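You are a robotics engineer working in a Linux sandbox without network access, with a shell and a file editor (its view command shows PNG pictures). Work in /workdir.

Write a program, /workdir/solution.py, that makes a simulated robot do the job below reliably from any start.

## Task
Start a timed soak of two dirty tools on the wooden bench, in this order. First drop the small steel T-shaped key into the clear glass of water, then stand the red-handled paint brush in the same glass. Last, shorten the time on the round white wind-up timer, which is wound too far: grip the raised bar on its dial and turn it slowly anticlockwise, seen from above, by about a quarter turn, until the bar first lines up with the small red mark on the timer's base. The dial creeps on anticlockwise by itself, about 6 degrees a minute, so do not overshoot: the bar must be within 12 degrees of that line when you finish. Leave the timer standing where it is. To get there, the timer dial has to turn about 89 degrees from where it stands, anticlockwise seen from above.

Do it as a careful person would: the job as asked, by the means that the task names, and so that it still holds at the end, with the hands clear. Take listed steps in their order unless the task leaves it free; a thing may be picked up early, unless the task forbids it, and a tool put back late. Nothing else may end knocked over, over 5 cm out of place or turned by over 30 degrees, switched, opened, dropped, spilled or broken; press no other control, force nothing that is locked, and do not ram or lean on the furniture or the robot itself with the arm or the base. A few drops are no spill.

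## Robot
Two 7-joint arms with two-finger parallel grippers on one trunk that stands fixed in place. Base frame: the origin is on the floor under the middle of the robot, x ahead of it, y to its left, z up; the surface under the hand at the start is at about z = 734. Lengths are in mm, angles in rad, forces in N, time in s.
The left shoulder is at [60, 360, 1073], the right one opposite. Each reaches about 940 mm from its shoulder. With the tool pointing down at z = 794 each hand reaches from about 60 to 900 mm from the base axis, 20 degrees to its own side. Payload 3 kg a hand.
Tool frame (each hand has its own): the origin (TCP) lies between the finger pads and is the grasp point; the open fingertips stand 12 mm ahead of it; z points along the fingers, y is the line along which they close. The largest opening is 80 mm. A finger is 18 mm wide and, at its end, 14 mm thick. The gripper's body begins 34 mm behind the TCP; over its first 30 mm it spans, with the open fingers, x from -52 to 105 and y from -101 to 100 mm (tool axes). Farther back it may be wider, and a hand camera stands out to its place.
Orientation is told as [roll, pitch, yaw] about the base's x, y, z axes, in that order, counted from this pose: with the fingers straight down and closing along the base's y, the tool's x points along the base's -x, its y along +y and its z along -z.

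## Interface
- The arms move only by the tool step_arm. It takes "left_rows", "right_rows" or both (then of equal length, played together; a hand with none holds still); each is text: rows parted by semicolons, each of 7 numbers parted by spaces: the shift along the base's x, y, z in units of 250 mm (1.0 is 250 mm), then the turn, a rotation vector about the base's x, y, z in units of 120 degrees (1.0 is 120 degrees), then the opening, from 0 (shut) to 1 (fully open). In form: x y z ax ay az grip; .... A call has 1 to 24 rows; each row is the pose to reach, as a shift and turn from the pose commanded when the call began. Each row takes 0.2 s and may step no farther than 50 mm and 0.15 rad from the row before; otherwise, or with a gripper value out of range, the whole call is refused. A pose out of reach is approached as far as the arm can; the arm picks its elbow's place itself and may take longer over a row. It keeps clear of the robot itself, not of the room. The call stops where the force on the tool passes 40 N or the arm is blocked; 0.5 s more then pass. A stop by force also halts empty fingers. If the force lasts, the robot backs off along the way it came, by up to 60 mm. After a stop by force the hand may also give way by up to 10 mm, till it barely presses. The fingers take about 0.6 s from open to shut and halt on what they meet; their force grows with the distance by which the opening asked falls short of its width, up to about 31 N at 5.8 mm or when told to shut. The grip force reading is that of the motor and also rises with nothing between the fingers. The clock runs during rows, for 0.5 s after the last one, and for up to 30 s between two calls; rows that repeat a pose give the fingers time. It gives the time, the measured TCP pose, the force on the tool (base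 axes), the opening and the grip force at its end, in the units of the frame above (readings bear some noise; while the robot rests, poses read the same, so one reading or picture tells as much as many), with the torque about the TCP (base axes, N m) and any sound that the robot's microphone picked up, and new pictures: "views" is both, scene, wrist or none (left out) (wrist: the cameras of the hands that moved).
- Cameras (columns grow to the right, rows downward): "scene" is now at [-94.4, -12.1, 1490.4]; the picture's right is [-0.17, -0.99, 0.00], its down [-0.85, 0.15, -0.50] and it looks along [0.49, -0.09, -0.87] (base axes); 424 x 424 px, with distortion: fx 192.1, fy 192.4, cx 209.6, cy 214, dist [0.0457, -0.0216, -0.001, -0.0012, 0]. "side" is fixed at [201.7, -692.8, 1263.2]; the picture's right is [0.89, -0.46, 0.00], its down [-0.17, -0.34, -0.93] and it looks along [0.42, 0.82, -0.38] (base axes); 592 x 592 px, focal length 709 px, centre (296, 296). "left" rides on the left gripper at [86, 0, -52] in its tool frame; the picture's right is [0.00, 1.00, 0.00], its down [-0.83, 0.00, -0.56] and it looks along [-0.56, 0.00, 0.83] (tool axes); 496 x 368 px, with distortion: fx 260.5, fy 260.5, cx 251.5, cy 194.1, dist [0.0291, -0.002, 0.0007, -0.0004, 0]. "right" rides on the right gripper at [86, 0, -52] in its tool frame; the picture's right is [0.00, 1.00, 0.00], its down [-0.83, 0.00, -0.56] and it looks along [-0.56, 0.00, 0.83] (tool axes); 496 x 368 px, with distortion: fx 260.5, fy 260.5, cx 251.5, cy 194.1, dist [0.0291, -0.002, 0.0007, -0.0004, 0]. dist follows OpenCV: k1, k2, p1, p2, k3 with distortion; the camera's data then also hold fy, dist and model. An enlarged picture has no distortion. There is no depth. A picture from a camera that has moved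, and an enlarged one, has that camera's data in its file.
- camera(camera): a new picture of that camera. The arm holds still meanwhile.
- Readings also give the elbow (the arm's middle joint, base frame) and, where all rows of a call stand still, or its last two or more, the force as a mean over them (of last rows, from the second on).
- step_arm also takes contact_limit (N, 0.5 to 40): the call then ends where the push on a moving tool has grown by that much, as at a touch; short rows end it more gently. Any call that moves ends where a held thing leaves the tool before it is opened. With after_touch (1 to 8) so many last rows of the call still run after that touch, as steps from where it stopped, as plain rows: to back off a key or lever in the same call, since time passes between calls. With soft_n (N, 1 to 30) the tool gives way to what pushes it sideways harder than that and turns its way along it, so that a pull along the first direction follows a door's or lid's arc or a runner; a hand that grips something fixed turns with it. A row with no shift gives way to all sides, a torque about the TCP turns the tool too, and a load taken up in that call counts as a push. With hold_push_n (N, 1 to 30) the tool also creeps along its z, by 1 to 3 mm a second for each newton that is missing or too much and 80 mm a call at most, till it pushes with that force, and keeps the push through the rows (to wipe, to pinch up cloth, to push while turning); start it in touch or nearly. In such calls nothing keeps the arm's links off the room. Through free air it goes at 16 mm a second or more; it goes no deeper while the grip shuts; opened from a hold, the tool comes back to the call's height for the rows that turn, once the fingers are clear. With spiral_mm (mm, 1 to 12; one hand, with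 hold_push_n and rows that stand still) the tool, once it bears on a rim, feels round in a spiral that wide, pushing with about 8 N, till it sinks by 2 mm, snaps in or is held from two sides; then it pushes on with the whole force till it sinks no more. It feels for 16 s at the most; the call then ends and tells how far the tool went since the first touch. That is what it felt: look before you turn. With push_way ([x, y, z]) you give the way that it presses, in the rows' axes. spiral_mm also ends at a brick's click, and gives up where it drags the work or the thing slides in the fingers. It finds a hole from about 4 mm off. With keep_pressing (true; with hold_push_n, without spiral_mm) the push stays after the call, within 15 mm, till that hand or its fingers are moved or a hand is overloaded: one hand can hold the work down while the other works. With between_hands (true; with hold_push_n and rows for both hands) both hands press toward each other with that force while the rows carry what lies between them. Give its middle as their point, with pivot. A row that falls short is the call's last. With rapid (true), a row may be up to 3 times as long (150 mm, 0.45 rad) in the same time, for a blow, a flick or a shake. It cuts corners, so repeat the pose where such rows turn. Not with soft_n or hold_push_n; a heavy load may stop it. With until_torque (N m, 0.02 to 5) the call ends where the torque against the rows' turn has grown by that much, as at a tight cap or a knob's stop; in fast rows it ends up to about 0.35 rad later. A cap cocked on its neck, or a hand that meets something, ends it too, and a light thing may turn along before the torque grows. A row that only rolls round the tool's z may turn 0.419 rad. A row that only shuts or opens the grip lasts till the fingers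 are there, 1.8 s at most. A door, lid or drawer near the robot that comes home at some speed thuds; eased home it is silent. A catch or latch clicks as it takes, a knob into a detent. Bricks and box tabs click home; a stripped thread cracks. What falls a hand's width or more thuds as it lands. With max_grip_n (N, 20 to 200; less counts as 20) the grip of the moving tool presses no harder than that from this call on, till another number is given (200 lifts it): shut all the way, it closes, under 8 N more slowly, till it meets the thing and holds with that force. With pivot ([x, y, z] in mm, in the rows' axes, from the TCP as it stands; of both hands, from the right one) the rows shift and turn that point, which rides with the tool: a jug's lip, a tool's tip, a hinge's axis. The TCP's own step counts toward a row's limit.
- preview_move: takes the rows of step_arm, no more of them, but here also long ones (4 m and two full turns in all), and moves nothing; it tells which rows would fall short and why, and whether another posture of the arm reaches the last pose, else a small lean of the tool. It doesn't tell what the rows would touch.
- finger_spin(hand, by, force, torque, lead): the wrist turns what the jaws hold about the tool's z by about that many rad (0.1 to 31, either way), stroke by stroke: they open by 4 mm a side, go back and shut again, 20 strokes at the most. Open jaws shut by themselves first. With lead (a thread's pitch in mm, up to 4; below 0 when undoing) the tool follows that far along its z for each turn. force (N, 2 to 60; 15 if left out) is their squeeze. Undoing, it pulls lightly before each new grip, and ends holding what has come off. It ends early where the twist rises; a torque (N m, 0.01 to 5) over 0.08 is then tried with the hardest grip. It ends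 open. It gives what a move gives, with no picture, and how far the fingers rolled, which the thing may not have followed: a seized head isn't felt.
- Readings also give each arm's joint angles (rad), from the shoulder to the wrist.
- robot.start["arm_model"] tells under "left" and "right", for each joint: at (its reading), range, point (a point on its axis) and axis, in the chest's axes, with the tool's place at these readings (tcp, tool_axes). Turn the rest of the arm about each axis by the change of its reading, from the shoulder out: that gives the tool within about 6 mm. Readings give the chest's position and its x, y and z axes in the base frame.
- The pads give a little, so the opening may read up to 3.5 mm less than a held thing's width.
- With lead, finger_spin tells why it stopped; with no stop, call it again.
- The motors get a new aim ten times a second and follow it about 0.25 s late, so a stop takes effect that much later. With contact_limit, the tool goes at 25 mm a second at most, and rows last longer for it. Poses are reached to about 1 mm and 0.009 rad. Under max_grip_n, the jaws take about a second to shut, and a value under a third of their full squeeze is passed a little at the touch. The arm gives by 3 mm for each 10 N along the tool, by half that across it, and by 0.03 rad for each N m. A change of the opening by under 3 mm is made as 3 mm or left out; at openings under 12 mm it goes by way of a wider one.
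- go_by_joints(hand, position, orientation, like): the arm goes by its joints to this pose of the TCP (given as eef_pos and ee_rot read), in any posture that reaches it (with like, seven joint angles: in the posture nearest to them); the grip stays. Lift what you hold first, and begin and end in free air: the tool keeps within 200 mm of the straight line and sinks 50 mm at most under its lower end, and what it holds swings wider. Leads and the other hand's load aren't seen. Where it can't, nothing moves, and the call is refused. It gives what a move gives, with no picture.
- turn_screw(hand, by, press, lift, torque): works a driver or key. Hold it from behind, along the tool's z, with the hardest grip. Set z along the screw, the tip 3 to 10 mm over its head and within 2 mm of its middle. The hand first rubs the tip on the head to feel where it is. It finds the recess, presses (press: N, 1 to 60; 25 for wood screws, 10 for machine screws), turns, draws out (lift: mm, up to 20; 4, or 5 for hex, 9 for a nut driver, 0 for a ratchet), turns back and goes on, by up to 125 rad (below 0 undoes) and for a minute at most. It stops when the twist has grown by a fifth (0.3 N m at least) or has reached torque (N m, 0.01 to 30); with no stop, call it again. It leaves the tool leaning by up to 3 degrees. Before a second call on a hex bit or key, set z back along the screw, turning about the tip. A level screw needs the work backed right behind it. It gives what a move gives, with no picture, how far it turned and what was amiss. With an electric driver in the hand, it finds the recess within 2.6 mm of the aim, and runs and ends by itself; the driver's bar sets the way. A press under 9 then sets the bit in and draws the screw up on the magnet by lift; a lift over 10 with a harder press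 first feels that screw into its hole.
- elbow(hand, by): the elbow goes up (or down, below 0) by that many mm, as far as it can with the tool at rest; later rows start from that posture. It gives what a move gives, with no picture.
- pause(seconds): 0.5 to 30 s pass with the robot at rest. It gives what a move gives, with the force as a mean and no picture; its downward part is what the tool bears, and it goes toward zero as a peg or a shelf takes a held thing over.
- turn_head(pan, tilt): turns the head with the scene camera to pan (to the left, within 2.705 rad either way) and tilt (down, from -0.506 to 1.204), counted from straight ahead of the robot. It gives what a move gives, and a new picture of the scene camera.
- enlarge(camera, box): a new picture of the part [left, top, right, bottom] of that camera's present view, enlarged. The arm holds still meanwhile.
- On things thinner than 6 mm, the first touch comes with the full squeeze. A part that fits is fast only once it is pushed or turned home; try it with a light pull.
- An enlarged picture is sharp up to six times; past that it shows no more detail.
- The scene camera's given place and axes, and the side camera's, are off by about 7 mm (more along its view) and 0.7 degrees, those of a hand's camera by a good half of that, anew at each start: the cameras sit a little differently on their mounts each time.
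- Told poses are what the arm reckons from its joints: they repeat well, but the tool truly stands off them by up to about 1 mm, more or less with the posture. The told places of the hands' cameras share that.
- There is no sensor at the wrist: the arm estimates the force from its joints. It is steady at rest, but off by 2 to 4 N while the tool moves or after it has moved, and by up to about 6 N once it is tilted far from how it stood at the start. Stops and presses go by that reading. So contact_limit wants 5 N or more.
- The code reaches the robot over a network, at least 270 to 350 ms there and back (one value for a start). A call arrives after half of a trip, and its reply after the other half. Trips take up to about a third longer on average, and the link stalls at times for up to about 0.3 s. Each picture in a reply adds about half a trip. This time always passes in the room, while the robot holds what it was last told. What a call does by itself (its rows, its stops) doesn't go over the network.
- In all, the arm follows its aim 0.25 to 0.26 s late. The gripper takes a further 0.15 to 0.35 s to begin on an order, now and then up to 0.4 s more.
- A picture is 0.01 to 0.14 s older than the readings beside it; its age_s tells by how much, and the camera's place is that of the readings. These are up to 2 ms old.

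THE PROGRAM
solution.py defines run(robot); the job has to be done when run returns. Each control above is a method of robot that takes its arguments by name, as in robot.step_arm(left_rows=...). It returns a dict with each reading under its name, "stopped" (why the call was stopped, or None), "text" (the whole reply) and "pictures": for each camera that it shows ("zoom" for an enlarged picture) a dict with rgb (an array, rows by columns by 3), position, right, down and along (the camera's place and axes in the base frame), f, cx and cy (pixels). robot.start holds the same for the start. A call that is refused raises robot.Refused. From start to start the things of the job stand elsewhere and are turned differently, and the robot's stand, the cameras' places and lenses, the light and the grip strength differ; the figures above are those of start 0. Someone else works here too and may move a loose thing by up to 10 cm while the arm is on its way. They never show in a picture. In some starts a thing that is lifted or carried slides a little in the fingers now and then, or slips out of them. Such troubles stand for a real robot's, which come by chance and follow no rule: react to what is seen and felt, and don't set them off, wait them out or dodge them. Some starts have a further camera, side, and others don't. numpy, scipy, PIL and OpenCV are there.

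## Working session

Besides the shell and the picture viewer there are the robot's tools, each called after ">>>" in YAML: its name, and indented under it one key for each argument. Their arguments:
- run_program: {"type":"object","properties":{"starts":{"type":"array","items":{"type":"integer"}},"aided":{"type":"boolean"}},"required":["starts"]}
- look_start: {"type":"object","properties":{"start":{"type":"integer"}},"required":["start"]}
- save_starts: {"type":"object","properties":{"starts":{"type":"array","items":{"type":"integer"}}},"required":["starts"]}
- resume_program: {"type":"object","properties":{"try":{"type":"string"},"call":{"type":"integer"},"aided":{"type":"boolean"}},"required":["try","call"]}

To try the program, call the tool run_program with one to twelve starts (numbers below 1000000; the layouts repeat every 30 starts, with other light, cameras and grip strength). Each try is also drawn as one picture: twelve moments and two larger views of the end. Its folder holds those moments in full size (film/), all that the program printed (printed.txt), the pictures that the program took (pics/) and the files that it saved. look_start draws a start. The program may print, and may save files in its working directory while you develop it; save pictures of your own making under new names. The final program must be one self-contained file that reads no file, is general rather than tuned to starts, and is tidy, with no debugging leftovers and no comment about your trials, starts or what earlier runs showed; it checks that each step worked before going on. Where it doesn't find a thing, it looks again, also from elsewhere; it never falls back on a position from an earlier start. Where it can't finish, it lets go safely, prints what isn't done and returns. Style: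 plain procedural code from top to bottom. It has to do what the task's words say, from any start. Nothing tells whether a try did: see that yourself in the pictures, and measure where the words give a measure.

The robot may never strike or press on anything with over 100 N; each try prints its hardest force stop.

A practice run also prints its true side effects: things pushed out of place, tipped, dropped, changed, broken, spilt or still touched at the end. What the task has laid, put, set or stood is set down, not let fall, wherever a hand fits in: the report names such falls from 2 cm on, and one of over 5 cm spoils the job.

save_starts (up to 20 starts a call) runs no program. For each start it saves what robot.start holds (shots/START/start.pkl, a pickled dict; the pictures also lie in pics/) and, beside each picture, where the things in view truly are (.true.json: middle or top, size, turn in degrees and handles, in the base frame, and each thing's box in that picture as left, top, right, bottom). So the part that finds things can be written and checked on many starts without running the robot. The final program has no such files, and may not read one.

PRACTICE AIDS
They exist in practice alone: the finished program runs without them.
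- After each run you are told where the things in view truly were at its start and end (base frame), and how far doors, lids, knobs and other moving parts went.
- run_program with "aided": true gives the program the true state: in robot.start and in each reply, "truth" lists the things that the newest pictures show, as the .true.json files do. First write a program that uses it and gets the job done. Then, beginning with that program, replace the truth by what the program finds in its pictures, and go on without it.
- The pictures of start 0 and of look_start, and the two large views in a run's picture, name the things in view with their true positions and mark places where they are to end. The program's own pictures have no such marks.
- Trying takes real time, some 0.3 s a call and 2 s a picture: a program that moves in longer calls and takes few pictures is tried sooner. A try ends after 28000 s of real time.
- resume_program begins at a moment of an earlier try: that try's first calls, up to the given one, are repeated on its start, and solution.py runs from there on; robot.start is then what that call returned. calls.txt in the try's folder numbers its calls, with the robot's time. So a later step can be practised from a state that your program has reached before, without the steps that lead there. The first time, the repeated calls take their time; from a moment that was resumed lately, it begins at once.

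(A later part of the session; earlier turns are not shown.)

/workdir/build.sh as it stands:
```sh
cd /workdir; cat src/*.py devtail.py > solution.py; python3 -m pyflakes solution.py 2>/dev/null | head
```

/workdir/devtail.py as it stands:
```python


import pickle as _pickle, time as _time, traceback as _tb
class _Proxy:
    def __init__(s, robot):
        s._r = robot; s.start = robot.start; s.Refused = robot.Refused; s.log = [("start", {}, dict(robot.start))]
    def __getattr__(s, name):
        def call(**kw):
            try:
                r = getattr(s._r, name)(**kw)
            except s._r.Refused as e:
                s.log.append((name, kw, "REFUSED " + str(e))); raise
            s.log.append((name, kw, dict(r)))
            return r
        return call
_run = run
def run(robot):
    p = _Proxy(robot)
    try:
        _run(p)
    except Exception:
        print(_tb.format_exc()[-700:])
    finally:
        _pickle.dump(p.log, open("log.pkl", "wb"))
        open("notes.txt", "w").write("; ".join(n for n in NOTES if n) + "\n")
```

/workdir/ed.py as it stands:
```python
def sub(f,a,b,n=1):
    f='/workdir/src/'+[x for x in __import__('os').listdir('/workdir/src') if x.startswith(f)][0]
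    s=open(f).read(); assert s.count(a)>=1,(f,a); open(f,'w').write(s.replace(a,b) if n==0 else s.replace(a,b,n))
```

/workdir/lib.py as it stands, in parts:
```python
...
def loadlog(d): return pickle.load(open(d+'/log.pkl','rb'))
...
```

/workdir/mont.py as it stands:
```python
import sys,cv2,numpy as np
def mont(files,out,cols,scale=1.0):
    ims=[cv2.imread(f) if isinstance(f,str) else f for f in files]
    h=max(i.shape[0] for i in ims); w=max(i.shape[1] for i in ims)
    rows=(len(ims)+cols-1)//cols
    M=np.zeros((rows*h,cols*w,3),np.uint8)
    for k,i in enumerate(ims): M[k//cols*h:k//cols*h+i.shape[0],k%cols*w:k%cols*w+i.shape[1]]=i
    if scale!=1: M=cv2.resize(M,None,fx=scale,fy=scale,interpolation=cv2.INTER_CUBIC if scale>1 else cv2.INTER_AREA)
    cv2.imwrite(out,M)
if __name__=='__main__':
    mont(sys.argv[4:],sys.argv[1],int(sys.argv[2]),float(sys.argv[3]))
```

```bash
cd /workdir && cat src/g_steps.py
```

```text
# What the three steps share

def look_at(job, hand, point, turn, slant, distance, height):
    """Points the hand's camera at the point, turned about that much from how it stands, with the TCP at that height at least."""
    wanted = swing_twist(hand, pose(job, hand)[1])[2] + turn
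    yaws = sorted([wanted, *-SIDE[hand] * np.radians(np.arange(-50, 225, 15))], key=lambda yaw: abs(yaw - wanted))
    for extra, yaw in itertools.product((0, 0.25), yaws):
        p, axes = raised(job, viewpoint(point, yaw, slant + extra, distance, np.radians(-10)), height)
        clear = room_from_wall(job, placed(np.vstack([body_points(), job["load"]]), p, axes)) > 15
        if clear and -1.2 < -SIDE[hand] * yaw < 4.0 and reach_to_spare(hand, p, axes) > 10:
            park(job, HANDS[hand == "right"])
            move(job, hand, raised(job, pose(job, hand), height), (p, axes), step=35)
            return


def glance(job, xy):
    """Four new views of a place on the bench, by the hand that works."""
    hand, views = job["hand"], []
    job["opening"][hand] = 80.0
    for corner in ([-45, 65], [45, 65], [45, -65], [-45, -65]):
        look_at(job, hand, np.r_[xy[:2] + corner, job["z"]], 0, np.radians(15), 300, TRAVEL)
        views.append(look(job, hand))
    return views


def search(job, finder, name, left=None):
    """Finds a thing in the survey, or round the place that it has left; else in new surveys from there and from either side."""
    middle = FIRST_LOOK_Y if left is None else (left[1] + job["glass"][1]) / 2
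    for shift in (None, 0, 230, -230):
        if shift is not None:
            survey(job, middle + shift)
            note("SURVEY", name, shift)  # DEV
        views = glance(job, left) if shift is None and left is not None else job["views"]
        grid = bench_grid(job, views, 1.0)
        if shift is not None or left is not None:
            glass = find_glass(job, views, grid)
            note("G", glass if glass is None else glass - job.get("glass", 0), LOG)  # DEV
            if glass is not None:
                job["glass"] = glass
        found = finder(job, views, grid)
        if found is not None:
            return found
    raise Unfinished(f"the {name} was not found")


def locate_glass(job, hand, height):
    """Finds the glass again from above with this hand's camera, from other sides and from higher up if need be."""
    views = []
    for turn, distance in ((0, 150), (0.5, 270), (-1.2, 270), (2.2, 270), (1.2, 270)):
        look_at(job, hand, np.r_[job["glass"], job["z"] + GLASS_HEIGHT], turn, np.radians(20), distance, height)
        views.append(look(job, hand))
        found = find_glass(job, views, make_grid(job["glass"] - 170, job["glass"] + 170, 1.0))
        note("glass", found if found is None else found - job["glass"], LOG)  # DEV
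        if found is not None:
            job["glass"] = found
            return
    raise Unfinished("the glass was not found")


def glass_in_place(job, view):
    """Whether the view shows a good part of the rim where it was seen last."""
    found = find_glass(job, [view], make_grid(job["glass"] - 70, job["glass"] + 70, 1.0), slice(5, 8))
    note("rim", found if found is None else found - job["glass"], LOG)  # DEV
    return found is not None and np.linalg.norm(found - job["glass"]) < 6


def touch_down(job, hand, place, axes):
    """Lowers the hand until it touches or is well below the place; gives how far above it it stopped."""
    move(job, hand, (place - 7 * UP, axes), step=10, contact_limit=6)
    note("touch %.1f" % (pose(job, hand)[0][2] - place[2]), "" if job["reading"]["stopped"] else "none")  # DEV
    return pose(job, hand)[0][2] - place[2]


def holds(job, hand):
    return job["opening"][hand] == 0 and width(job, hand) > 1.2


def choose_grasp(job, choices, merits, liked):
    """The best grasp in reach, and its number; its hand is brought over it, open."""
    poses = list(zip(choices["start"], choices["axes"]))
    spare = {hand: np.minimum(*[reach_to_spare(hand, choices["place"] + up * UP, choices["axes"]) for up in (0, 200)]) for hand in HANDS}
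    hand, n = best_reachable(job, merits, spare, liked, lambda n: [raised(job, poses[n]), (choices["place"][n], poses[n][1])])
    note(*("%s%.0f" % (k[0], choices[k][n] * (57.3 if k in ("skew", "pitch", "yaw") else 1)) for k in ("along", "skew", "pitch", "yaw", "opening", "room")))  # DEV
    job["opening"][hand] = 80.0
    travel(job, hand, raised(job, poses[n], 130))
    return (hand, *[choices[key][n] for key in ("start", "place", "axes", "opening")]), n


def pick_up(job, grasp, widths, height):
    """Takes hold of a thing from above and lifts the hand to that height; tells whether the thing is in it."""
    hand, start, place, axes, opening = job["grasp"] = grasp
    set_grip(job, hand, opening)
    move(job, hand, (np.r_[start[:2], pose(job, hand)[0][2]], axes))
    for _ in range(3):
        miss = touch_down(job, hand, start, axes)
        if miss > 3.2:
            job["caution"] *= 2
            break
        move(job, hand, (place + max(miss + 0.2, -3) * UP, axes), step=4)
        level = pose(job, hand)[0][2]
        set_grip(job, hand, 0, max_grip_n=200)
        note("w", width(job, hand), "F%.0f" % job["reading"][hand + "_grip_force"], "up%.1f" % (pose(job, hand)[0][2] - level))  # DEV
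        if widths[0] < width(job, hand) < widths[1]:
            break
        rode_over = pose(job, hand)[0][2] > level + 0.7
        set_grip(job, hand, opening)
        if not rode_over:
            break
    move(job, hand, (pose(job, hand)[0] + 30 * UP, axes), step=6)
    move(job, hand, raised(job, pose(job, hand), height if holds(job, hand) else 140), step=25)
    note("" if holds(job, hand) else "EMPTY")  # DEV
    return holds(job, hand)


def put_back(job):
    """Sets a thing that is still held down where it was taken from."""
    job["load"] = np.zeros((0, 3))
    if job["grasp"] is not None and holds(job, job["grasp"][0]):
        hand, _, place, axes, opening = job["grasp"]
        note("PUT BACK")  # DEV
        park(job, HANDS[hand == "right"])
        move(job, hand, raised(job, pose(job, hand), CARRY), raised(job, (place, axes), CARRY), step=25, turn=0.1)
        touch_down(job, hand, place + 6 * UP, axes)
        set_grip(job, hand, opening)
        move(job, hand, raised(job, pose(job, hand)), step=20)
    job["grasp"] = None


# The key

def find_key_anywhere(job, views, grid):
    """The key on the bench, or else in the glass or on top of something low."""
    for height in (4.0, 16.0, 28.0):
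        found = find_key(job, views, grid, height)
        if found is not None:
            return found
    return None


def take_key(job, middle, axis, check):
    """Picks up the key across its shank; gives the hand and the key's middle and axis in tool axes, or None."""
    map_obstacles(job, middle[:2], middle + np.arange(-30, 31)[:, None] * axis)
    choices = grasp_choices(job, middle, axis, lambda along: 3.0, [-4, 4, 10], [*range(-40, 41, 10), *range(140, 221, 10)], range(-36, 37, 9), [3, 6])
    merits = job["caution"] * np.minimum(choices["room"], 8) - 12 * choices["skew"] ** 2 - 7 * choices["pitch"] ** 2 - 0.1 * np.abs(choices["along"] - 4)
    grasp, n = choose_grasp(job, choices, merits, {job["hand"]: 0.7})
    hand, _, place, axes, _ = grasp
    if check:
        seen = find_key(job, [look(job, hand)], make_grid(middle - 60, middle + 60, 1.0), middle[2] - job["z"])
        note("seen", seen and (seen[0] - middle)[:2], LOG)  # DEV
        if seen is None or np.linalg.norm(seen[0] - middle) > 5 or seen[1] @ axis < 0.99:
            return None
    if not pick_up(job, grasp, (1.2, 9.0), 140):
        return None
    direction = heading(choices["yaw"][n])
    return hand, (middle - place) @ direction * direction @ axes + (middle - place)[2] * axes[2], direction @ axes


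def dropping_pose(job, hand, middle, axis):
    """A pose that holds the key aslant, with its lower end inside the rim, and lets the camera see the rim."""
    turn, pitch = combinations(np.radians(np.arange(-120, 121, 15)), np.radians(np.arange(-45, 1, 5)))
    yaw = swing_twist(hand, pose(job, hand)[1])[2] + turn
    axes = tool_axes(yaw, pitch)
    places = np.r_[job["glass"], job["z"] + GLASS_HEIGHT + 4] - axes @ middle
    body = placed(body_points(), places, axes)
    room = np.min([room_from_glass(job, body), room_from_wall(job, body), room_from_things(job, body), reach_to_spare(hand, places, axes)], 0)
    best = np.argmax(np.minimum(room, 12) - 25 * np.abs(np.abs(axes[:, 2] @ axis) - 0.6) - np.abs(turn) - 20 * (np.abs(SIDE[hand] * yaw + 1.4) > 2.7))
    note("drop", np.degrees([turn[best], pitch[best]]), "r%.0f" % room[best])  # DEV
    return places[best], axes[best]


def drop_key(job, hand, middle, axis):
    """Carries the key to the glass and lets it go once the rim is seen round it."""
    for _ in range(3):
        locate_glass(job, hand, 140)
        if not holds(job, hand):
            return
        place, axes = dropping_pose(job, hand, middle, axis)
        move(job, hand, raised(job, (place, axes), 140), step=20)
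        move(job, hand, (place, axes), step=10, contact_limit=6)
        if holds(job, hand) and np.linalg.norm(pose(job, hand)[0] - place) < 4 and glass_in_place(job, look(job, hand)):
            set_grip(job, hand, 20)
        move(job, hand, raised(job, pose(job, hand), 150), step=20)
        if not holds(job, hand):
            return


def key_in_glass(job, hand):
    """Looks down into the glass for the key."""
    bottom = np.r_[job["glass"], job["z"] + 16]
    job["opening"][hand] = 80.0
    for turn in (0, 0.8):
        look_at(job, hand, bottom, turn, np.radians(5), 230, 150)
        view = look_closely(job, hand, bottom, 60)
        found = find_key(job, [view], make_grid(bottom - 50, bottom + 50, 1.0), 16.0)
        note("in", found and (found[0] - bottom)[:2], LOG)  # DEV
        if found is not None and np.linalg.norm(found[0] - bottom) < 20:
            return True
    return False


def soak_key(job):
    middle = None
    for attempt in range(8):
        middle, axis = search(job, find_key_anywhere, "key", middle)
        note("\nKEY t%.0f" % job["reading"]["t"], middle, LOG)  # DEV
        if np.linalg.norm(middle[:2] - job["glass"]) < 20:
            return
        held = take_key(job, middle, axis, attempt == 0)
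        if held is not None:
            drop_key(job, *held)
            put_back(job)
            if key_in_glass(job, held[0]):
                return
            middle = np.r_[(middle[:2] + job["glass"]) / 2, middle[2]]
    raise Unfinished("the key did not get into the glass")


# The brush

def brush_points(tip, axis, across):
    along, side = combinations(np.arange(0, BRUSH_LENGTH, 1.5), np.linspace(-1, 1, 21))
    return tip + along[:, None] * axis + (side * np.interp(along, *HANDLE_HALF_WIDTH))[:, None] * across


def in_glass(job, brush, height):
    """Whether the bristles end in the glass, below that height over the bench, and the handle sticks out of it."""
    tip, axis, _ = brush
    end = tip + BRUSH_LENGTH * axis - np.r_[job["glass"], job["z"]]
    note(*(("end", end) if axis[2] < -0.5 else ()))  # DEV
    return np.hypot(*end[:2]) < GLASS_RADIUS + 5 and end[2] < height and axis[2] < -0.7


def take_brush(job, brush, check):
    """Picks up the brush near its handle's tip, with the bristles away from the camera; gives the hand and the brush in tool axes, or None."""
    tip, axis, _ = brush
    map_obstacles(job, (tip + 50 * axis)[:2], brush_points(*brush))
    choices = grasp_choices(job, tip, axis, lambda along: np.interp(along, *HANDLE_HALF_WIDTH), [24, 27, 30, 34, 40, 48, 56], range(-24, 25, 4), range(-20, 11, 5), [2, 4], 8.0)
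    swings = Rot.from_rotvec(choices["skew"][:, None] * UP).as_matrix()
    swung = placed(brush_points(*brush)[::23] - tip - choices["along"][:, None, None] * axis, choices["middle"], swings)
    merits = (job["caution"] * np.minimum(choices["room"], 7) + 0.15 * np.minimum(room_from_things(job, swung + 8 * UP), 5)
              - 8 * choices["skew"] ** 2 - 5 * choices["pitch"] ** 2 + np.interp(choices["along"], [24, 30, 40, 56], [-2.5, -1, 0, 0.5]))
    grasp, n = choose_grasp(job, choices, merits, {HANDS[int(job["timer"][1] > job["glass"][1] + 100)]: 6.0})
    hand, _, place, axes, _ = grasp
    if check:
        view = look(job, hand)
        seen = fit_brush([view], [brush])
        note("seen", seen and np.abs(project(view, brush_points(*seen)[10:1800:210]) - project(view, brush_points(*brush)[10:1800:210])).max().round(1), LOG)  # DEV
        if seen is None or np.abs(project(view, brush_points(*seen)[10:1800:210]) - project(view, brush_points(*brush)[10:1800:210])).max() > 9:
            return None
    if not pick_up(job, grasp, (6.0, 24.0), CARRY):
        return None
    direction = swings[n] @ axis @ axes
    held = ((choices["middle"][n] - place) @ axes * [1, 0, 1] - choices["along"][n] * direction, direction, np.array([0.0, 1.0, 0.0]))
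    job["load"] = brush_points(*held)[::50]
    return hand, held


def holding_pose(held, bristles, lean_to, lean):
    """The tool pose that puts the end of the bristles there, with the brush leaning that way by that much, flat side down."""
    tip, axis, across = held
    across = unit(across - (across @ axis) * axis)
    down, side = -UP * np.cos(lean) - heading(lean_to) * np.sin(lean), heading(lean_to - np.pi / 2)
    axes = np.stack([down, side, np.cross(down, side)], -1) @ np.stack([axis, across, np.cross(axis, across)])
    return bristles - axes @ (tip + BRUSH_LENGTH * axis), axes


def way_in(job, held, lean_to):
    """The poses that take the bristles from over the rim to the bottom of the glass, leaning more and more as the brush will at rest."""
    stages = ((GLASS_HEIGHT + 35, 0, 15), (GLASS_HEIGHT + 15, 0, 15), (60, 6, 18), (32, 12, 23), (8, 14, 25))
    return [holding_pose(held, np.r_[job["glass"], job["z"] + up] - back * heading(lean_to), lean_to, np.radians(lean)) for up, back, lean in stages]


def bring_over_glass(job, hand, held):
    """Turns the brush upright over the glass; gives the way it is to lean, which leaves room at the timer and the wall."""
    leans = -SIDE[hand] * np.radians(np.arange(105, 421, 15))
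    tips = job["glass"] + 90 * heading(leans)[:, :2]
    merits = np.minimum(np.linalg.norm(tips - job["timer"], axis=1), 170) - 25 * np.abs(wrapped(leans - np.radians(90 - 28 * SIDE[hand])))
    for lean_to in leans[np.argsort(-merits)]:
        poses = way_in(job, held, lean_to)
        if min(room_from_wall(job, placed(np.vstack([body_points(), [0, 0, 20]]), *place)) for place in poses) < 30:
            continue
        spot = poses[0][0] - np.r_[job["wall"][0], 0] * max(0.0, 215 - room_from_wall(job, poses[0][0][None]))
        route = [(spot, pose(job, hand)[1]), (spot, poses[0][1]), poses[0]]
        if in_reach(job, hand, *route, poses[-1]):
            note("lean %.0f" % np.degrees(lean_to))  # DEV
            move(job, hand, *route, step=25, turn=0.1)
            return lean_to
    raise Unfinished("the brush cannot be held upright over the glass")


def watch(job, hand, lean_to, attempt):
    """Brings this hand's camera to where it sees the glass and the brush over it from the side."""
    for side in np.roll(np.radians([120, 140, 95, 65]), -attempt):
        p, axes = viewpoint(np.r_[job["glass"], job["z"] + 150], lean_to - SIDE[hand] * side, np.radians(52), 345)
        job["opening"][hand] = 80.0
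        if room_from_wall(job, placed(body_points(), p, axes)) > 15 and in_reach(job, hand, (p, axes)):
            note("watch %.0f" % np.degrees(side))  # DEV
            return move(job, hand, (p, axes))
    return False


def see_held_brush(job, hand, held):
    """How the brush sits in the hand now, in tool axes; None if it, or the glass under it, is not seen."""
    other = HANDS[hand == "right"]
    views, (p, axes) = [look(job, other), look(job, hand)], pose(job, hand)
    turns = [axes @ Rot.from_rotvec([0, angle, 0]).as_matrix() for angle in (0, 0.3, -0.3, 0.7, 1.2)]
    seen = fit_brush(views, [(p + turn @ held[0], turn @ held[1], turn @ held[2]) for turn in turns])
    note("held", seen and (seen[0] + BRUSH_LENGTH * seen[1] - p) @ axes - held[0] - BRUSH_LENGTH * held[1], LOG)  # DEV
    if seen is None or not holds(job, hand) or not glass_in_place(job, look_closely(job, other, np.r_[job["glass"], job["z"] + GLASS_HEIGHT], 60)):
        return None
    return (seen[0] - p) @ axes, seen[1] @ axes, held[2]


def lower_brush(job, hand, held, lean_to):
    """Lowers the brush into the glass; tells whether it is seen standing on the bottom, and else takes it out again."""
    for _ in range(5):
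        held = see_held_brush(job, hand, held)
        if held is None:
            return False
        poses, (p, axes) = way_in(job, held, lean_to), pose(job, hand)
        if np.linalg.norm((p + axes @ (held[0] + BRUSH_LENGTH * held[1]))[:2] - job["glass"]) > 16:
            move(job, hand, poses[0], step=15, turn=0.08)
            continue
        move(job, hand, poses[1], step=10, turn=0.05)
        for _ in range(3):
            level = pose(job, hand)[0][2]
            move(job, hand, *[q for q in poses[2:] if q[0][2] < level - 1], step=8, contact_limit=6)
            p, axes = pose(job, hand)
            note("low %.0f" % (p - poses[-1][0])[2], "" if job["reading"]["stopped"] else "none")  # DEV
            if p[2] < poses[-1][0][2] + 9 or not holds(job, hand):
                break
        seen = see_held_brush(job, hand, held)
        if seen is not None and in_glass(job, (p + axes @ seen[0], axes @ seen[1], None), 30):
            return True
        move(job, hand, *[q for q in poses[::-1] if q[0][2] > p[2]], step=8)
    return False


def stand_brush(job, hand, held):
    """Stands the brush in the glass while the other hand watches; gives the brush as it is then seen, or None."""
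    other = HANDS[hand == "right"]
    for attempt in range(3):
        locate_glass(job, hand, CARRY)
        if not holds(job, hand):
            return None
        lean_to = bring_over_glass(job, hand, held)
        if holds(job, hand) and watch(job, other, lean_to, attempt) and lower_brush(job, hand, held, lean_to):
            move(job, hand, (pose(job, hand)[0] + UP, pose(job, hand)[1]))
            set_grip(job, hand, 50)
            p, axes = pose(job, hand)
            move(job, hand, (p - 45 * axes[:, 2], axes), raised(job, (p - 45 * axes[:, 2], axes), TRAVEL + 30), step=20)
            down = -(0.83 * UP + 0.56 * heading(lean_to))
            end = np.r_[job["glass"], job["z"] + 14] - 21 * heading(lean_to)
            views = [look(job, other), look(job, hand)]
            return fit_brush(views, [(end - BRUSH_LENGTH * down, down, heading(lean_to - np.pi / 2))])
        if not holds(job, hand):
            return None
    return None


def soak_brush(job):
    left = None
    for attempt in range(8):
        brush = search(job, find_brush, "brush", left)
        note("\nBRUSH t%.0f" % job["reading"]["t"], brush[0], LOG)  # DEV
        left = brush[0] + 60 * brush[1]
        if not in_glass(job, brush, 50):
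            held = take_brush(job, brush, attempt == 0)
            brush = held and stand_brush(job, *held)
            put_back(job)
        if brush is not None and in_glass(job, brush, 50):
            job["handle"] = [(*brush[0] + along * brush[1] + 8 * UP, 20) for along in range(0, 100, 15)]
            return
    raise Unfinished("the brush did not get into the glass")


# The timer

def read_timer(job):
    """The timer's axis, the bar's direction, and how far it is short of the red mark."""
    for attempt in range(3):
        for turn, slant in ((0, 3), (1.5, 8)):
            point = np.r_[job["timer"], job["z"] + DIAL_TOP]
            job["opening"][job["hand"]] = 80.0
            look_at(job, job["hand"], point, turn, np.radians(slant), 290, TRAVEL)
            found = read_dial(job, look_closely(job, job["hand"], point, 52), job["timer"])
            note("\nDIAL t%.0f" % job["reading"]["t"], found and found[0], found and np.degrees([found[1], found[2] or 0]))  # DEV
            if found is not None:
                job["timer"], bar, mark = found
                if mark is not None:
                    return bar, (mark - bar + np.pi / 4) % np.pi - np.pi / 4
        job["timer"] = search(job, find_timer, "timer", job["timer"])
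    raise Unfinished("the timer's bar and mark could not be made out")


def turning_poses(job, bar, by):
    """The hand, its opening and the poses with which to turn the bar by that much, or by as much of it as there is room for."""
    dial = np.r_[job["timer"], job["z"] + BAR_TOP] + (np.arange(37)[:, None, None] * heading(np.arange(0, 6.3, 0.05))).reshape(-1, 3)
    map_obstacles(job, job["timer"], dial)
    quarter, pitch, share = combinations(range(4), np.radians([0, -5, 5, -10, 10]), np.linspace(0, 1, 9))
    axes = tool_axes(bar + quarter * np.pi / 2 + by * share, pitch)
    places = np.c_[np.tile(job["timer"], (len(axes), 1)), job["z"] + DIAL_TOP + tcp_height(pitch)]
    openings = np.where(quarter % 2, 52.0, 22.0)
    room = np.minimum.accumulate(room_for_hand(job, places, axes, openings).reshape(-1, 9), axis=1).ravel()
    merits = 1.5 * np.minimum(room, 8) + 16 * share - 4 * (quarter % 2) - 60 * pitch ** 2 - 100 * (share == 0)
    spare = {hand: np.minimum.accumulate(reach_to_spare(hand, places, axes).reshape(-1, 9), axis=1).ravel() for hand in HANDS}
    poses = list(zip(places, axes))
    hand, n = best_reachable(job, merits, spare, {job["hand"]: 0.7}, lambda n: [raised(job, poses[n - n % 9]), *poses[n - n % 9:n + 1]])
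    note("q%d p%.0f sh%.1f r%.0f" % (quarter[n], np.degrees(pitch[n]), share[n], room[n]))  # DEV
    return hand, openings[n], poses[n - n % 9], poses[n]


def turn_dial(job, bar, by):
    """Grips the bar and turns it slowly, pressing the timer on the bench so that its base stays put."""
    hand, opening, (place, axes), (_, turned) = turning_poses(job, bar, by)
    job["opening"][hand] = opening
    travel(job, hand, raised(job, (place, axes), 130))
    move(job, hand, (np.r_[place[:2], pose(job, hand)[0][2]], axes))
    if -5.5 < touch_down(job, hand, place - 1.5 * UP, axes) < 3.5:
        move(job, hand, (np.r_[place[:2], pose(job, hand)[0][2] + 0.5], axes))
        set_grip(job, hand, 0, max_grip_n=200)
        note("w", width(job, hand))  # DEV
        if opening - 21 < width(job, hand) < opening - 9:
            move(job, hand, *[pose(job, hand)] * 6, hold_push_n=30, keep_pressing=True, soft_n=3)
            move(job, hand, (pose(job, hand)[0], turned), turn=0.04, hold_push_n=30, keep_pressing=True, soft_n=3)
            note("T", job["reading"][hand + "_torque"][2], "F", job["reading"][hand + "_contact_force"], job["reading"]["stopped"] or "", "z%.1f" % (pose(job, hand)[0][2] - place[2]))  # DEV
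            move(job, hand, *[pose(job, hand)] * 5, hold_push_n=3)
        set_grip(job, hand, opening)
    move(job, hand, (pose(job, hand)[0] + 20 * UP, pose(job, hand)[1]), step=10)
    move(job, hand, raised(job, pose(job, hand)))


def set_timer(job):
    for _ in range(6):
        bar, short = read_timer(job)
        if np.radians(-4) < short < np.radians(7):
            return
        creep = np.radians(1.5)
        turn_dial(job, bar + creep, short - creep - np.radians(2))
    raise Unfinished("the timer's bar did not get to its mark")
```

```bash
cd /workdir && python3 -c "
from ed import sub
sub('e','if scores.max() > 0.5 else None','if scores.max() > 0.6 else None')
" && sh build.sh && cat rep.py && ls runs | tail -8
```

```text
from lib import *
def track(d,names=('steel t key','glass tumbler','paint brush','timer dial','wind-up','led bulb','black power')):
    L=loadlog(d); last={}; t=0
    for i,(n,kw,r) in enumerate(L):
        if isinstance(r,str): print(i,r[:200]); continue
        t=r.get('t',t)
        for x in r.get('truth') or []:
            for k in names:
                if k in x['name']:
                    st=np.array([*x['centre'],x.get('yaw',0),x.get('tilt',0),(x.get('now',0)+t/10 if 'now' in x else 0)])
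                    if k in last and np.abs(st-last[k]).max()>2.5: print(' ',i,t,k,st[:5] if 'now' not in x else (st[:3],x['now']))
                    if k not in last or np.abs(st-last[k]).max()>2.5: last[k]=st
if __name__=='__main__': track(sys.argv[1])
014_start0
015_start110
015_start129
015_start132
015_start150
016_start132
016_start150
017_start150
```

>>> run_program:
  starts: [150,132,110,129]
  aided: true

```text
start 150: the program ran to its end; ended at 197 s after 96 calls; force stops 0; side effects: none; picture: runs/018_start150/film.png
truly, at the start (base frame, mm): small steel t key middle [636.0, -59.0, 738.0], turned 86.0 degrees; glass tumbler middle [545.0, -58.0, 780.0], turned -90.0 degrees; medium red paint brush middle [591.0, 66.0, 741.0], turned 31.0 degrees; timer dial middle [667.0, -163.0, 763.0], turned to 268.8 degrees (shut 0.0, open 330.0); brown capacitor middle [640.0, -265.0, 757.0], turned -64.0 degrees; brown capacitor middle [649.0, -260.0, 757.0], turned -63.0 degrees; keyboard power slider middle [626.0, -245.0, 751.0], slid to 0.0 (shut 0.0, open 5.0); black keyboard middle [646.0, -321.0, 745.0], turned -63.0 degrees; black and red screwdriver middle [611.0, -432.0, 749.0], turned -53.0 degrees; green aaa battery middle [661.0, -250.0, 747.0], turned -63.0 degrees; grey aaa battery middle [641.0, -211.0, 747.0], turned -63.0 degrees; black webbing strap middle [566.0, 212.0, 743.0], its own corners [[564.0, 84.0, 735.0], [556.0, 244.0, 747.0], [537.0, 268.0, 741.0], [534.0, 91.0, 735.0]], 88% lying open; carriage guide rod middle [741.0, -345.0, 752.0], slid to 0.0 (shut 0.0, open 26.0); pale grey light switch middle [577.0, 248.0, 740.0], turned -73.0 degrees; round wind-up timer middle [667.0, -163.0, 747.0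], turned -63.0 degrees; big led bulb middle [670.0, 65.0, 766.0], turned -76.0 degrees
truly, at the end (base frame, mm): small steel t key middle [544.0, -59.0, 750.0], turned 56.0 degrees; glass tumbler middle [545.0, -58.0, 780.0], turned -90.0 degrees; medium red paint brush middle [530.0, -29.0, 829.0], turned -62.0 degrees; timer dial middle [665.0, -161.0, 763.0], turned to 180.9 degrees (shut 0.0, open 330.0); junction box lid middle [532.0, -509.0, 758.0], turned -134.0 degrees; black aerial middle [520.0, 400.0, 740.0], turned -90.0 degrees; white junction box middle [529.0, -505.0, 745.0], turned -134.0 degrees; black and red screwdriver middle [611.0, -432.0, 749.0], turned -53.0 degrees; white card insert middle [580.0, 560.0, 763.0], turned -167.0 degrees; black trim bar middle [638.0, 507.0, 741.0], turned -159.0 degrees; blue plastic clip middle [549.0, -648.0, 744.0], turned -90.0 degrees; round yellow sticker middle [696.0, 420.0, 762.0], its own corners [[685.0, 431.0, 762.0], [685.0, 409.0, 762.0], [711.0, 409.0, 762.0], [711.0, 431.0, 762.0]], 100% lying open; black keyboard middle [646.0, -321.0, 745.0], turned -63.0 degrees; white power adapter middle [696.0, 421.0, 748.0], turned -90.0 degrees; pale grey light switch middle [577.0, 248.0, 740.0], turned -73.0 degrees; clear case lid middle [702.0, -550.0, 760.0], turned to -0.0 degrees (shut 0.0, open 150.0)
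truly, parts that move: timer dial turns from 0 (shut) to 330 (open) degrees: 268.8 at the start, 180.9 to 268.8 on the way, 180.9 at the end; keyboard power slider slides from 0 (shut) to 5 (open) mm: 0 at the start, 0 to 0 on the way, 0 at the end; carriage guide rod slides from 0 (shut) to 26 (open) mm: 0 at the start, 0 to 0 on the way, 0 at the end; clear case lid turns from 0 (shut) to 150 (open) degrees: -0 at the start, -0 to -0 on the way, -0 at the end; keyboard battery spring slides from 0 (shut) to 6 (open) mm: 2.6 at the start, 2.6 to 2.6 on the way, 2.6 at the end; perfume bottle sprayer slides from 0 (shut) to 2 (open) mm: -0 at the start, -0 to -0 on the way, -0 at the end

start 132: the program ran to its end; ended at 224 s after 117 calls; force stops 0; side effects: none; picture: runs/018_start132/film.png
truly, at the start (base frame, mm): small steel t key middle [530.0, -87.0, 738.0], turned 0.0 degrees; glass tumbler middle [545.0, -8.0, 780.0], turned -90.0 degrees; medium red paint brush middle [591.0, 117.0, 741.0], turned 31.0 degrees; timer dial middle [667.0, -113.0, 763.0], turned to 268.9 degrees (shut 0.0, open 330.0); black webbing strap middle [566.0, 262.0, 743.0], its own corners [[564.0, 135.0, 735.0], [556.0, 295.0, 747.0], [537.0, 318.0, 741.0], [534.0, 142.0, 735.0]], 88% lying open; pale grey light switch middle [577.0, 298.0, 740.0], turned -73.0 degrees; big led bulb middle [670.0, 115.0, 766.0], turned -76.0 degrees; black power adapter middle [601.0, 61.0, 749.0], turned 176.0 degrees; blue bottle opener middle [696.0, 257.0, 736.0], turned -150.0 degrees; red perfume bottle middle [721.0, 329.0, 749.0], turned 35.0 degrees; black aerial middle [520.0, 450.0, 740.0], turned -90.0 degrees; keyboard power slider middle [626.0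, -195.0, 751.0], slid to 0.0 (shut 0.0, open 5.0); brown capacitor middle [640.0, -215.0, 757.0], turned -64.0 degrees; brown capacitor middle [649.0, -210.0, 757.0], turned -63.0 degrees; grey aaa battery middle [641.0, -161.0, 747.0], turned -63.0 degrees; black and red screwdriver middle [611.0, -382.0, 749.0], turned -53.0 degrees
truly, at the end (base frame, mm): small steel t key middle [544.0, -9.0, 750.0], turned 38.0 degrees; glass tumbler middle [545.0, -8.0, 780.0], turned -90.0 degrees; medium red paint brush middle [529.0, 21.0, 829.0], turned -60.0 degrees; timer dial middle [666.0, -113.0, 763.0], turned to 182.1 degrees (shut 0.0, open 330.0); junction box lid middle [532.0, -459.0, 758.0], turned -134.0 degrees; black aerial middle [520.0, 450.0, 740.0], turned -90.0 degrees; white junction box middle [529.0, -455.0, 745.0], turned -134.0 degrees; black and red screwdriver middle [611.0, -382.0, 749.0], turned -53.0 degrees; blue plastic clip middle [549.0, -598.0, 744.0], turned -90.0 degrees; white card insert middle [580.0, 610.0, 763.0], turned -167.0 degrees; pale grey light switch middle [577.0, 298.0, 740.0], turned -73.0 degrees; black trim bar middle [638.0, 557.0, 741.0], turned -159.0 degrees; black webbing strap middle [566.0, 262.0, 743.0], its own corners [[564.0, 135.0, 735.0], [556.0, 295.0, 747.0], [537.0, 318.0, 741.0], [534.0, 142.0, 735.0]], 88% lying open; round yellow sticker middle [696.0, 470.0, 762.0], its own corners [[685.0, 481.0, 762.0], [685.0, 459.0, 762.0], [711.0, 459.0, 762.0], [711.0, 481.0, 762.0]], 100% lying open; clear case lid middle [702.0, -500.0, 760.0], turned to -0.0 degrees (shut 0.0, open 150.0); small black speaker middle [694.0, -494.0, 746.0], turned 174.0 degrees
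truly, parts that move: timer dial turns from 0 (shut) to 330 (open) degrees: 268.9 at the start, 182.1 to 268.9 on the way, 182.1 at the end; keyboard power slider slides from 0 (shut) to 5 (open) mm: 0 at the start, 0 to 0 on the way, 0 at the end; clear case lid turns from 0 (shut) to 150 (open) degrees: -0 at the start, -0 to -0 on the way, -0 at the end; keyboard battery spring slides from 0 (shut) to 6 (open) mm: 2.6 at the start, 2.6 to 2.6 on the way, 2.6 at the end; carriage guide rod slides from 0 (shut) to 26 (open) mm: 0 at the start, 0 to 0 on the way, 0 at the end

start 110: the program ran to its end; ended at 243 s after 130 calls; force stops 0; side effects: none; picture: runs/018_start110/film.png
truly, at the start (base frame, mm): small steel t key middle [733.0, 33.0, 738.0], turned -99.0 degrees; glass tumbler middle [653.0, 5.0, 780.0], turned 168.0 degrees; medium red paint brush middle [691.0, 167.0, 741.0], turned 31.0 degrees; timer dial middle [767.0, -63.0, 763.0], turned to 268.9 degrees (shut 0.0, open 330.0); black webbing strap middle [666.0, 312.0, 743.0], its own corners [[664.0, 185.0, 735.0], [656.0, 345.0, 747.0], [637.0, 368.0, 741.0], [634.0, 192.0, 735.0]], 88% lying open; pale grey light switch middle [677.0, 348.0, 740.0], turned -73.0 degrees; black power adapter middle [701.0, 111.0, 749.0], turned 176.0 degrees; black and red screwdriver middle [711.0, -332.0, 749.0], turned -53.0 degrees; black aerial middle [620.0, 500.0, 740.0], turned -90.0 degrees; junction box lid middle [632.0, -409.0, 758.0], turned -134.0 degrees; brown capacitor middle [740.0, -165.0, 757.0], turned -64.0 degrees; keyboard power slider middle [726.0, -145.0, 751.0], slid to 0.0 (shut 0.0, open 5.0); big led bulb middle [770.0, 165.0, 766.0], turned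 -76.0 degrees; brown capacitor middle [749.0, -160.0, 757.0], turned -63.0 degrees; black keyboard middle [746.0, -221.0, 745.0], turned -63.0 degrees; white junction box middle [629.0, -405.0, 745.0], turned -134.0 degrees
truly, at the end (base frame, mm): small steel t key middle [653.0, 6.0, 750.0], turned -106.0 degrees; glass tumbler middle [653.0, 5.0, 780.0], turned 168.0 degrees; medium red paint brush middle [639.0, 39.0, 835.0], turned -59.0 degrees; timer dial middle [765.0, -61.0, 763.0], turned to 181.8 degrees (shut 0.0, open 330.0); junction box lid middle [632.0, -409.0, 758.0], turned -134.0 degrees; white junction box middle [629.0, -405.0, 745.0], turned -134.0 degrees; black aerial middle [620.0, 500.0, 740.0], turned -90.0 degrees; blue plastic clip middle [649.0, -548.0, 744.0], turned -90.0 degrees; pale grey light switch middle [677.0, 348.0, 740.0], turned -73.0 degrees; black webbing strap middle [666.0, 312.0, 743.0], its own corners [[664.0, 185.0, 735.0], [656.0, 345.0, 747.0], [637.0, 368.0, 741.0], [634.0, 192.0, 735.0]], 88% lying open; black and red screwdriver middle [711.0, -332.0, 749.0], turned -53.0 degrees; clear case lid middle [802.0, -450.0, 760.0], turned to -0.0 degrees (shut 0.0, open 150.0); white card insert middle [680.0, 660.0, 763.0], turned -167.0 degrees; round yellow sticker middle [796.0, 520.0, 762.0], its own corners [[785.0, 531.0, 762.0], [785.0, 509.0, 762.0], [811.0, 509.0, 762.0], [811.0, 531.0, 762.0]], 100% lying open; small black speaker middle [794.0, -444.0, 746.0], turned 174.0 degrees; black trim bar middle [738.0, 607.0, 741.0], turned -159.0 degrees
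truly, parts that move: timer dial turns from 0 (shut) to 330 (open) degrees: 268.9 at the start, 181.8 to 268.9 on the way, 181.8 at the end; keyboard power slider slides from 0 (shut) to 5 (open) mm: 0 at the start, 0 to 0 on the way, 0 at the end; clear case lid turns from 0 (shut) to 150 (open) degrees: -0 at the start, -0 to -0 on the way, -0 at the end; keyboard battery spring slides from 0 (shut) to 6 (open) mm: 2.6 at the start, 2.6 to 2.6 on the way, 2.6 at the end; carriage guide rod slides from 0 (shut) to 26 (open) mm: 0 at the start, 0 to 0 on the way, 0 at the end

start 129: the program ran to its end; ended at 239 s after 116 calls; force stops 0; side effects: none; picture: runs/018_start129/film.png
truly, at the start (base frame, mm): small steel t key middle [727.0, 39.0, 738.0], turned 62.0 degrees; glass tumbler middle [619.0, 26.0, 780.0], turned -88.0 degrees; medium red paint brush middle [691.0, 167.0, 741.0], turned 31.0 degrees; timer dial middle [767.0, -63.0, 763.0], turned to 268.8 degrees (shut 0.0, open 330.0); keyboard power slider middle [726.0, -145.0, 751.0], slid to 0.0 (shut 0.0, open 5.0); black and red screwdriver middle [711.0, -332.0, 749.0], turned -53.0 degrees; black webbing strap middle [666.0, 312.0, 743.0], its own corners [[664.0, 185.0, 735.0], [656.0, 345.0, 747.0], [637.0, 368.0, 741.0], [634.0, 192.0, 735.0]], 88% lying open; brown capacitor middle [740.0, -165.0, 757.0], turned -64.0 degrees; brown capacitor middle [749.0, -160.0, 757.0], turned -63.0 degrees; grey aaa battery middle [741.0, -111.0, 747.0], turned -63.0 degrees; black power adapter middle [701.0, 111.0, 749.0], turned 176.0 degrees; pale grey light switch middle [677.0, 348.0, 740.0], turned -73.0 degrees; big led bulb middle [770.0, 165.0, 766.0],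 turned -76.0 degrees; green aaa battery middle [761.0, -150.0, 747.0], turned -63.0 degrees; black keyboard middle [746.0, -221.0, 745.0], turned -63.0 degrees; junction box lid middle [632.0, -409.0, 758.0], turned -134.0 degrees
truly, at the end (base frame, mm): small steel t key middle [619.0, 24.0, 750.0], turned 38.0 degrees; glass tumbler middle [619.0, 26.0, 780.0], turned -88.0 degrees; medium red paint brush middle [599.0, 52.0, 828.0], turned -53.0 degrees; timer dial middle [767.0, -61.0, 763.0], turned to 182.0 degrees (shut 0.0, open 330.0); junction box lid middle [632.0, -409.0, 758.0], turned -134.0 degrees; white junction box middle [629.0, -405.0, 745.0], turned -134.0 degrees; black aerial middle [620.0, 500.0, 740.0], turned -90.0 degrees; blue plastic clip middle [649.0, -548.0, 744.0], turned -90.0 degrees; pale grey light switch middle [677.0, 348.0, 740.0], turned -73.0 degrees; black webbing strap middle [666.0, 312.0, 743.0], its own corners [[664.0, 185.0, 735.0], [656.0, 345.0, 747.0], [637.0, 368.0, 741.0], [634.0, 192.0, 735.0]], 88% lying open; black and red screwdriver middle [711.0, -332.0, 749.0], turned -53.0 degrees; clear case lid middle [802.0, -450.0, 760.0], turned to -0.0 degrees (shut 0.0, open 150.0); round yellow sticker middle [796.0, 520.0, 762.0], its own corners [[785.0, 531.0, 762.0], [785.0, 509.0, 762.0], [811.0, 509.0, 762.0], [811.0, 531.0, 762.0]], 100% lying open; white card insert middle [680.0, 660.0, 763.0], turned -167.0 degrees; small black speaker middle [794.0, -444.0, 746.0], turned 174.0 degrees; black trim bar middle [738.0, 607.0, 741.0], turned -159.0 degrees
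truly, parts that move: timer dial turns from 0 (shut) to 330 (open) degrees: 268.8 at the start, 182 to 268.8 on the way, 182 at the end; keyboard power slider slides from 0 (shut) to 5 (open) mm: 0 at the start, 0 to 0 on the way, 0 at the end; clear case lid turns from 0 (shut) to 150 (open) degrees: -0 at the start, -0 to -0 on the way, -0 at the end; keyboard battery spring slides from 0 (shut) to 6 (open) mm: 2.6 at the start, 2.6 to 2.6 on the way, 2.6 at the end; carriage guide rod slides from 0 (shut) to 26 (open) mm: 0 at the start, 0 to 0 on the way, 0 at the end
```

```bash
cd /workdir && for d in runs/018_*; do echo "== $d"; cat $d/notes.txt; done
```

```text
== runs/018_start110

KEY t47 [733,34,740] [0.87]; r m-4 s7 try1; a-4 s-20 p0 y61 o21 r-1; seen [1,0] [0.87]; touch -1.3; w 4.9 F28 up-0.3; glass [0,0] [0.6]; drop [30,-35] r24; rim [0,1] [0.68]; in [0,3] [0.83]; 
BRUSH t92 [607,115,742] [0.71]; r m3 s15; a34 s12 p-5 y43 o30 r4; seen 1.6 [0.95]; touch -1.2; w 20.0 F28 up-0.2; glass [-0,0] [0.7]; lean 120; watch 120; held [-5,28,2] [0.77]; rim [-2,-0] [0.77]; held [-1,-0,3] [0.81]; rim [-2,-0] [0.78]; low 90; low 89; low 88; held [0,-56,10] [0.77]; rim [-2,0] [0.72]; end [-51,-21,94]; held [-2,-38,7] [0.83]; rim [-2,-0] [0.77]; held [1,-6,1] [0.83]; rim [-2,-0] [0.8]; low 6; held [5,-20,-5] [0.8]; rim [-3,-0] [0.56]; end [-10,-24,18]; end [14,-16,18]; 
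DIAL t178 [766,-62] [46,117]; r m24 s28; q1 p0 sh1.0 r11; touch -1.4; w 37.2; T 0.07 F [-1.0, -0.6, 28.2] z-3.2; 
DIAL t210 [764,-62] [115,151]; r m28 s30; q0 p0 sh1.0 r20; touch -1.6; w 4.7; T -0.09 F [-2.4, 1.7, 29.2] z-2.7; 
DIAL t239 [764,-61] [150,152]
== runs/018_start129

KEY t48 [726,40,738] [0.84]; r m8 s9 try1; a4 s-10 p0 y53 o21 r10; seen [0,0] [0.86]; touch 1.0; w 0.0 F17 up0.1; EMPTY; G [0,-1] [0.61]; 
KEY t96 [791,26,738] [0.88]; r m6 s11; a4 s-20 p-18 y221 o24 r10; touch 0.6; w 4.7 F25 up0.4; glass [-0,-0] [0.69]; drop [0,-45] r26; rim [-0,-0] [0.85]; in [-1,-1] [0.85]; 
BRUSH t131 [608,115,743] [0.72]; r m4 s23; a24 s16 p-5 y48 o32 r7; seen 1.5 [0.95]; touch 0.6; w 18.4 F25 up0.1; glass [1,1] [0.69]; lean 120; watch 120; held [-4,3,0] [0.81]; rim [0,-0] [0.74]; low 7; held [1,-21,-8] [0.79]; rim [2,-0] [0.57]; end [-7,-27,18]; end [16,-20,15]; 
DIAL t202 [767,-62] [48,117]; r m28 s27; q0 p0 sh1.0 r12; touch 0.9; w 4.7; T -0.2 F [-0.8, -1.7, 30.9] z-1.0; 
DIAL t235 [766,-61] [116,118]
== runs/018_start132

KEY t46 [530,-84,739] [0.8]; r m2 s71; a-4 s30 p-27 y210 o28 r8; seen [-1,-1] [0.79]; touch -1.3; w 4.9 F21 up0.2; EMPTY; G [-1,-1] [0.71]; 
KEY t81 [529,-82,739] [0.82]; r m6 s72; a-4 s0 p-27 y209 o18 r8; touch -0.9; w 4.9 F21 up0.0; glass [-0,0] [0.59]; drop [0,0] r50; rim [1,-0] [0.64]; in [-2,-1] [0.84]; 
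BRUSH t113 [508,67,741] [0.73]; r m-1 s106; a30 s20 p-10 y51 o31 r0; seen 1.5 [0.95]; touch -0.9; w 19.7 F21 up-0.3; glass [0,1] [0.67]; lean 120; watch 120; held [1,18,-10] [0.84]; rim [1,-2] [0.68]; held [-1,-7,2] [0.85]; rim [1,-2] [0.65]; low 4; held [2,-31,-6] [0.79]; rim [3,-1] [0.42]; end [-17,-31,17]; end [12,-25,15]; 
DIAL t187 [666,-111] [46,117]; r m28 s138; q0 p0 sh1.0 r14; touch -1.0; w 4.9; T -0.24 F [-1.7, -0.2, 31.0] z-2.8; 
DIAL t219 [665,-111] [116,118]
== runs/018_start150

KEY t46 [635,-59,739] [0.86]; r m2 s49; a4 s-30 p-27 y55 o28 r7; seen [0,-0] [0.86]; touch -0.6; w 4.9 F20 up0.5; glass [0,1] [0.66]; drop [0,0] r50; rim [-1,-1] [0.68]; in [-1,0] [0.87]; 
BRUSH t92 [506,15,741] [0.76]; r m1 s104; a30 s20 p-20 y51 o31 r3; seen 3.3 [0.94]; touch -0.7; w 18.9 F20 up0.0; glass [0,0] [0.73]; lean 120; watch 120; held [-3,-15,0] [0.83]; rim [0,-1] [0.65]; low 6; held [-1,2,1] [0.69]; rim [0,-0] [0.4]; end [10,-10,13]; end [11,-25,14]; 
DIAL t160 [667,-163] [44,117]; r m28 s155; q0 p0 sh1.0 r14; touch -0.5; w 4.9; T 0.07 F [2.1, -4.1, 28.7] z-2.4; 
DIAL t193 [665,-161] [115,117]
```

```bash
cd /workdir && cat calls.py && python3 - <<'E'
from lib import *
import numpy as np
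for d in ['runs/018_start110','runs/018_start129','runs/018_start132','runs/018_start150']:
    L=loadlog(d); print(d)
    for i,(n,kw,r) in enumerate(L):
        if 'hold_push_n' in kw or (i+1<len(L) and 'hold_push_n' in L[i+1][1]):
            print(i,r['t'],kw.get('hold_push_n'),r['right_eef_pos'],r['right_ee_rot'],r['right_contact_force'],r['right_torque'],r['right_gripper_width'])
E
```

```text
from lib import *
L=loadlog(sys.argv[1]); a,b=int(sys.argv[2]),int(sys.argv[3]); key=sys.argv[4] if len(sys.argv)>4 else None
for i in range(a,min(b+1,len(L))):
    n,kw,r=L[i]
    if isinstance(r,str): print(i,r); continue
    h='left' if 'left_rows' in kw or kw.get('camera')=='left' else 'right'
    if n=='step_arm':
        job={'reading':r}; p,A=pose(job,h)
        T=[t for t in r.get('truth') or [] if key and key in t['name']]
        print(i,r['t'],h[0],len(kw[h+'_rows'].split(';')),p,np.degrees(swing_twist(h,A)).round(),'w',r[h+'_gripper_width'],'j7',r[h+'_joint angles'][6],(r['stopped'] or '')[:70],*([((np.array(T[0]['centre'])-p)@A),T[0]['yaw'],T[0]['tilt']] if T else []))
    else: print(i,n,kw.get('camera',''),r['text'][:150] if n=='preview_move' else '')
runs/018_start110
106 191.2 None [765.9, -61.6, 777.7] [-0.002, 0.0, 2.402] [0.0, 0.2, -0.6] [-0.09, 0.07, 0.01] 37.2
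107 193.2 30 [767.6, -60.9, 777.7] [-0.003, 0.007, 2.401] [-2.0, -0.7, 29.4] [-0.43, 0.39, 0.05] 37.2
108 198.4 30 [767.9, -60.5, 777.5] [-0.002, 0.007, -3.023] [-2.5, 2.6, 31.4] [-0.33, -0.04, -0.04] 37.2
109 201.0 30 [768.2, -60.7, 777.4] [0.002, 0.002, -2.707] [-1.0, -0.6, 28.2] [0.37, 0.02, 0.07] 37.2
110 202.8 3 [763.8, -62.9, 777.7] [0.005, -0.014, -2.705] [2.3, 2.6, 2.9] [-0.03, -0.04, 0.01] 37.2
121 224.1 None [764.8, -63.1, 777.8] [-0.007, 0.002, 2.035] [-0.9, -0.6, -0.4] [0.23, -0.23, 0.01] 4.7
122 226.1 30 [766.9, -61.9, 778.0] [-0.014, 0.005, 2.039] [-1.6, -0.8, 28.4] [0.12, -0.12, -0.02] 4.7
123 229.9 30 [767.3, -61.6, 777.9] [0.002, 0.006, 2.601] [-2.4, 1.7, 29.2] [0.15, -0.22, -0.09] 4.9
124 231.7 3 [764.0, -63.1, 777.6] [0.012, 0.0, 2.604] [2.0, 1.9, 3.5] [0.03, -0.11, 0.14] 4.7
runs/018_start129
106 215.3 None [766.7, -62.6, 778.2] [-0.001, 0.001, 0.876] [-3.1, 0.5, -0.3] [0.13, -0.28, -0.14] 4.7
107 217.3 30 [768.8, -61.5, 778.1] [-0.005, -0.005, 0.874] [-7.6, -2.1, 28.8] [0.08, -0.44, -0.03] 5.0
108 222.5 30 [769.5, -61.4, 777.8] [0.011, 0.009, 1.733] [-1.5, 0.4, 29.7] [-0.22, -0.3, -0.03] 4.7
109 225.1 30 [769.5, -61.4, 777.8] [0.0, 0.002, 2.005] [-0.8, -1.7, 30.9] [0.0, -0.25, -0.2] 4.7
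110 226.9 3 [764.7, -63.2, 778.1] [0.012, 0.002, 2.009] [0.7, -1.3, 2.6] [0.25, -0.3, -0.07] 4.7
runs/018_start132
107 200.6 None [666.3, -110.7, 777.8] [0.0, 0.004, 0.833] [-1.7, 0.7, 1.2] [-0.06, -0.05, -0.12] 4.9
108 202.7 30 [668.1, -110.0, 777.2] [-0.005, -0.005, 0.833] [-4.8, -0.5, 29.3] [-0.31, 0.05, -0.13] 5.1
109 207.9 30 [668.2, -109.9, 777.2] [-0.003, -0.002, 1.691] [-1.3, 2.9, 30.8] [-0.49, -0.13, -0.06] 4.9
110 210.3 30 [668.3, -109.9, 777.2] [-0.003, -0.004, 2.006] [-1.7, -0.2, 31.0] [-0.18, -0.18, -0.24] 4.9
111 212.1 3 [664.1, -112.4, 777.6] [0.01, -0.009, 2.011] [-1.0, 0.9, 3.0] [0.01, -0.11, -0.1] 4.9
runs/018_start150
86 174.2 None [666.6, -162.7, 778.1] [0.005, 0.004, 0.793] [1.5, -1.3, -1.4] [0.05, 0.04, 0.04] 4.9
87 176.3 30 [667.6, -162.2, 777.5] [-0.002, -0.007, 0.792] [-0.9, -1.4, 29.4] [-0.02, 0.08, 0.08] 5.1
88 181.6 30 [668.8, -162.3, 777.4] [-0.01, 0.002, 1.656] [-0.9, -3.0, 31.7] [0.5, -0.05, 0.19] 5.1
89 184.2 30 [669.2, -162.1, 777.4] [-0.007, 0.005, 2.007] [2.1, -4.1, 28.7] [0.4, -0.01, 0.07] 4.9
90 186.2 3 [663.6, -163.2, 777.4] [0.007, 0.005, 2.009] [2.0, -2.6, 3.1] [0.41, -0.09, 0.1] 4.9
```

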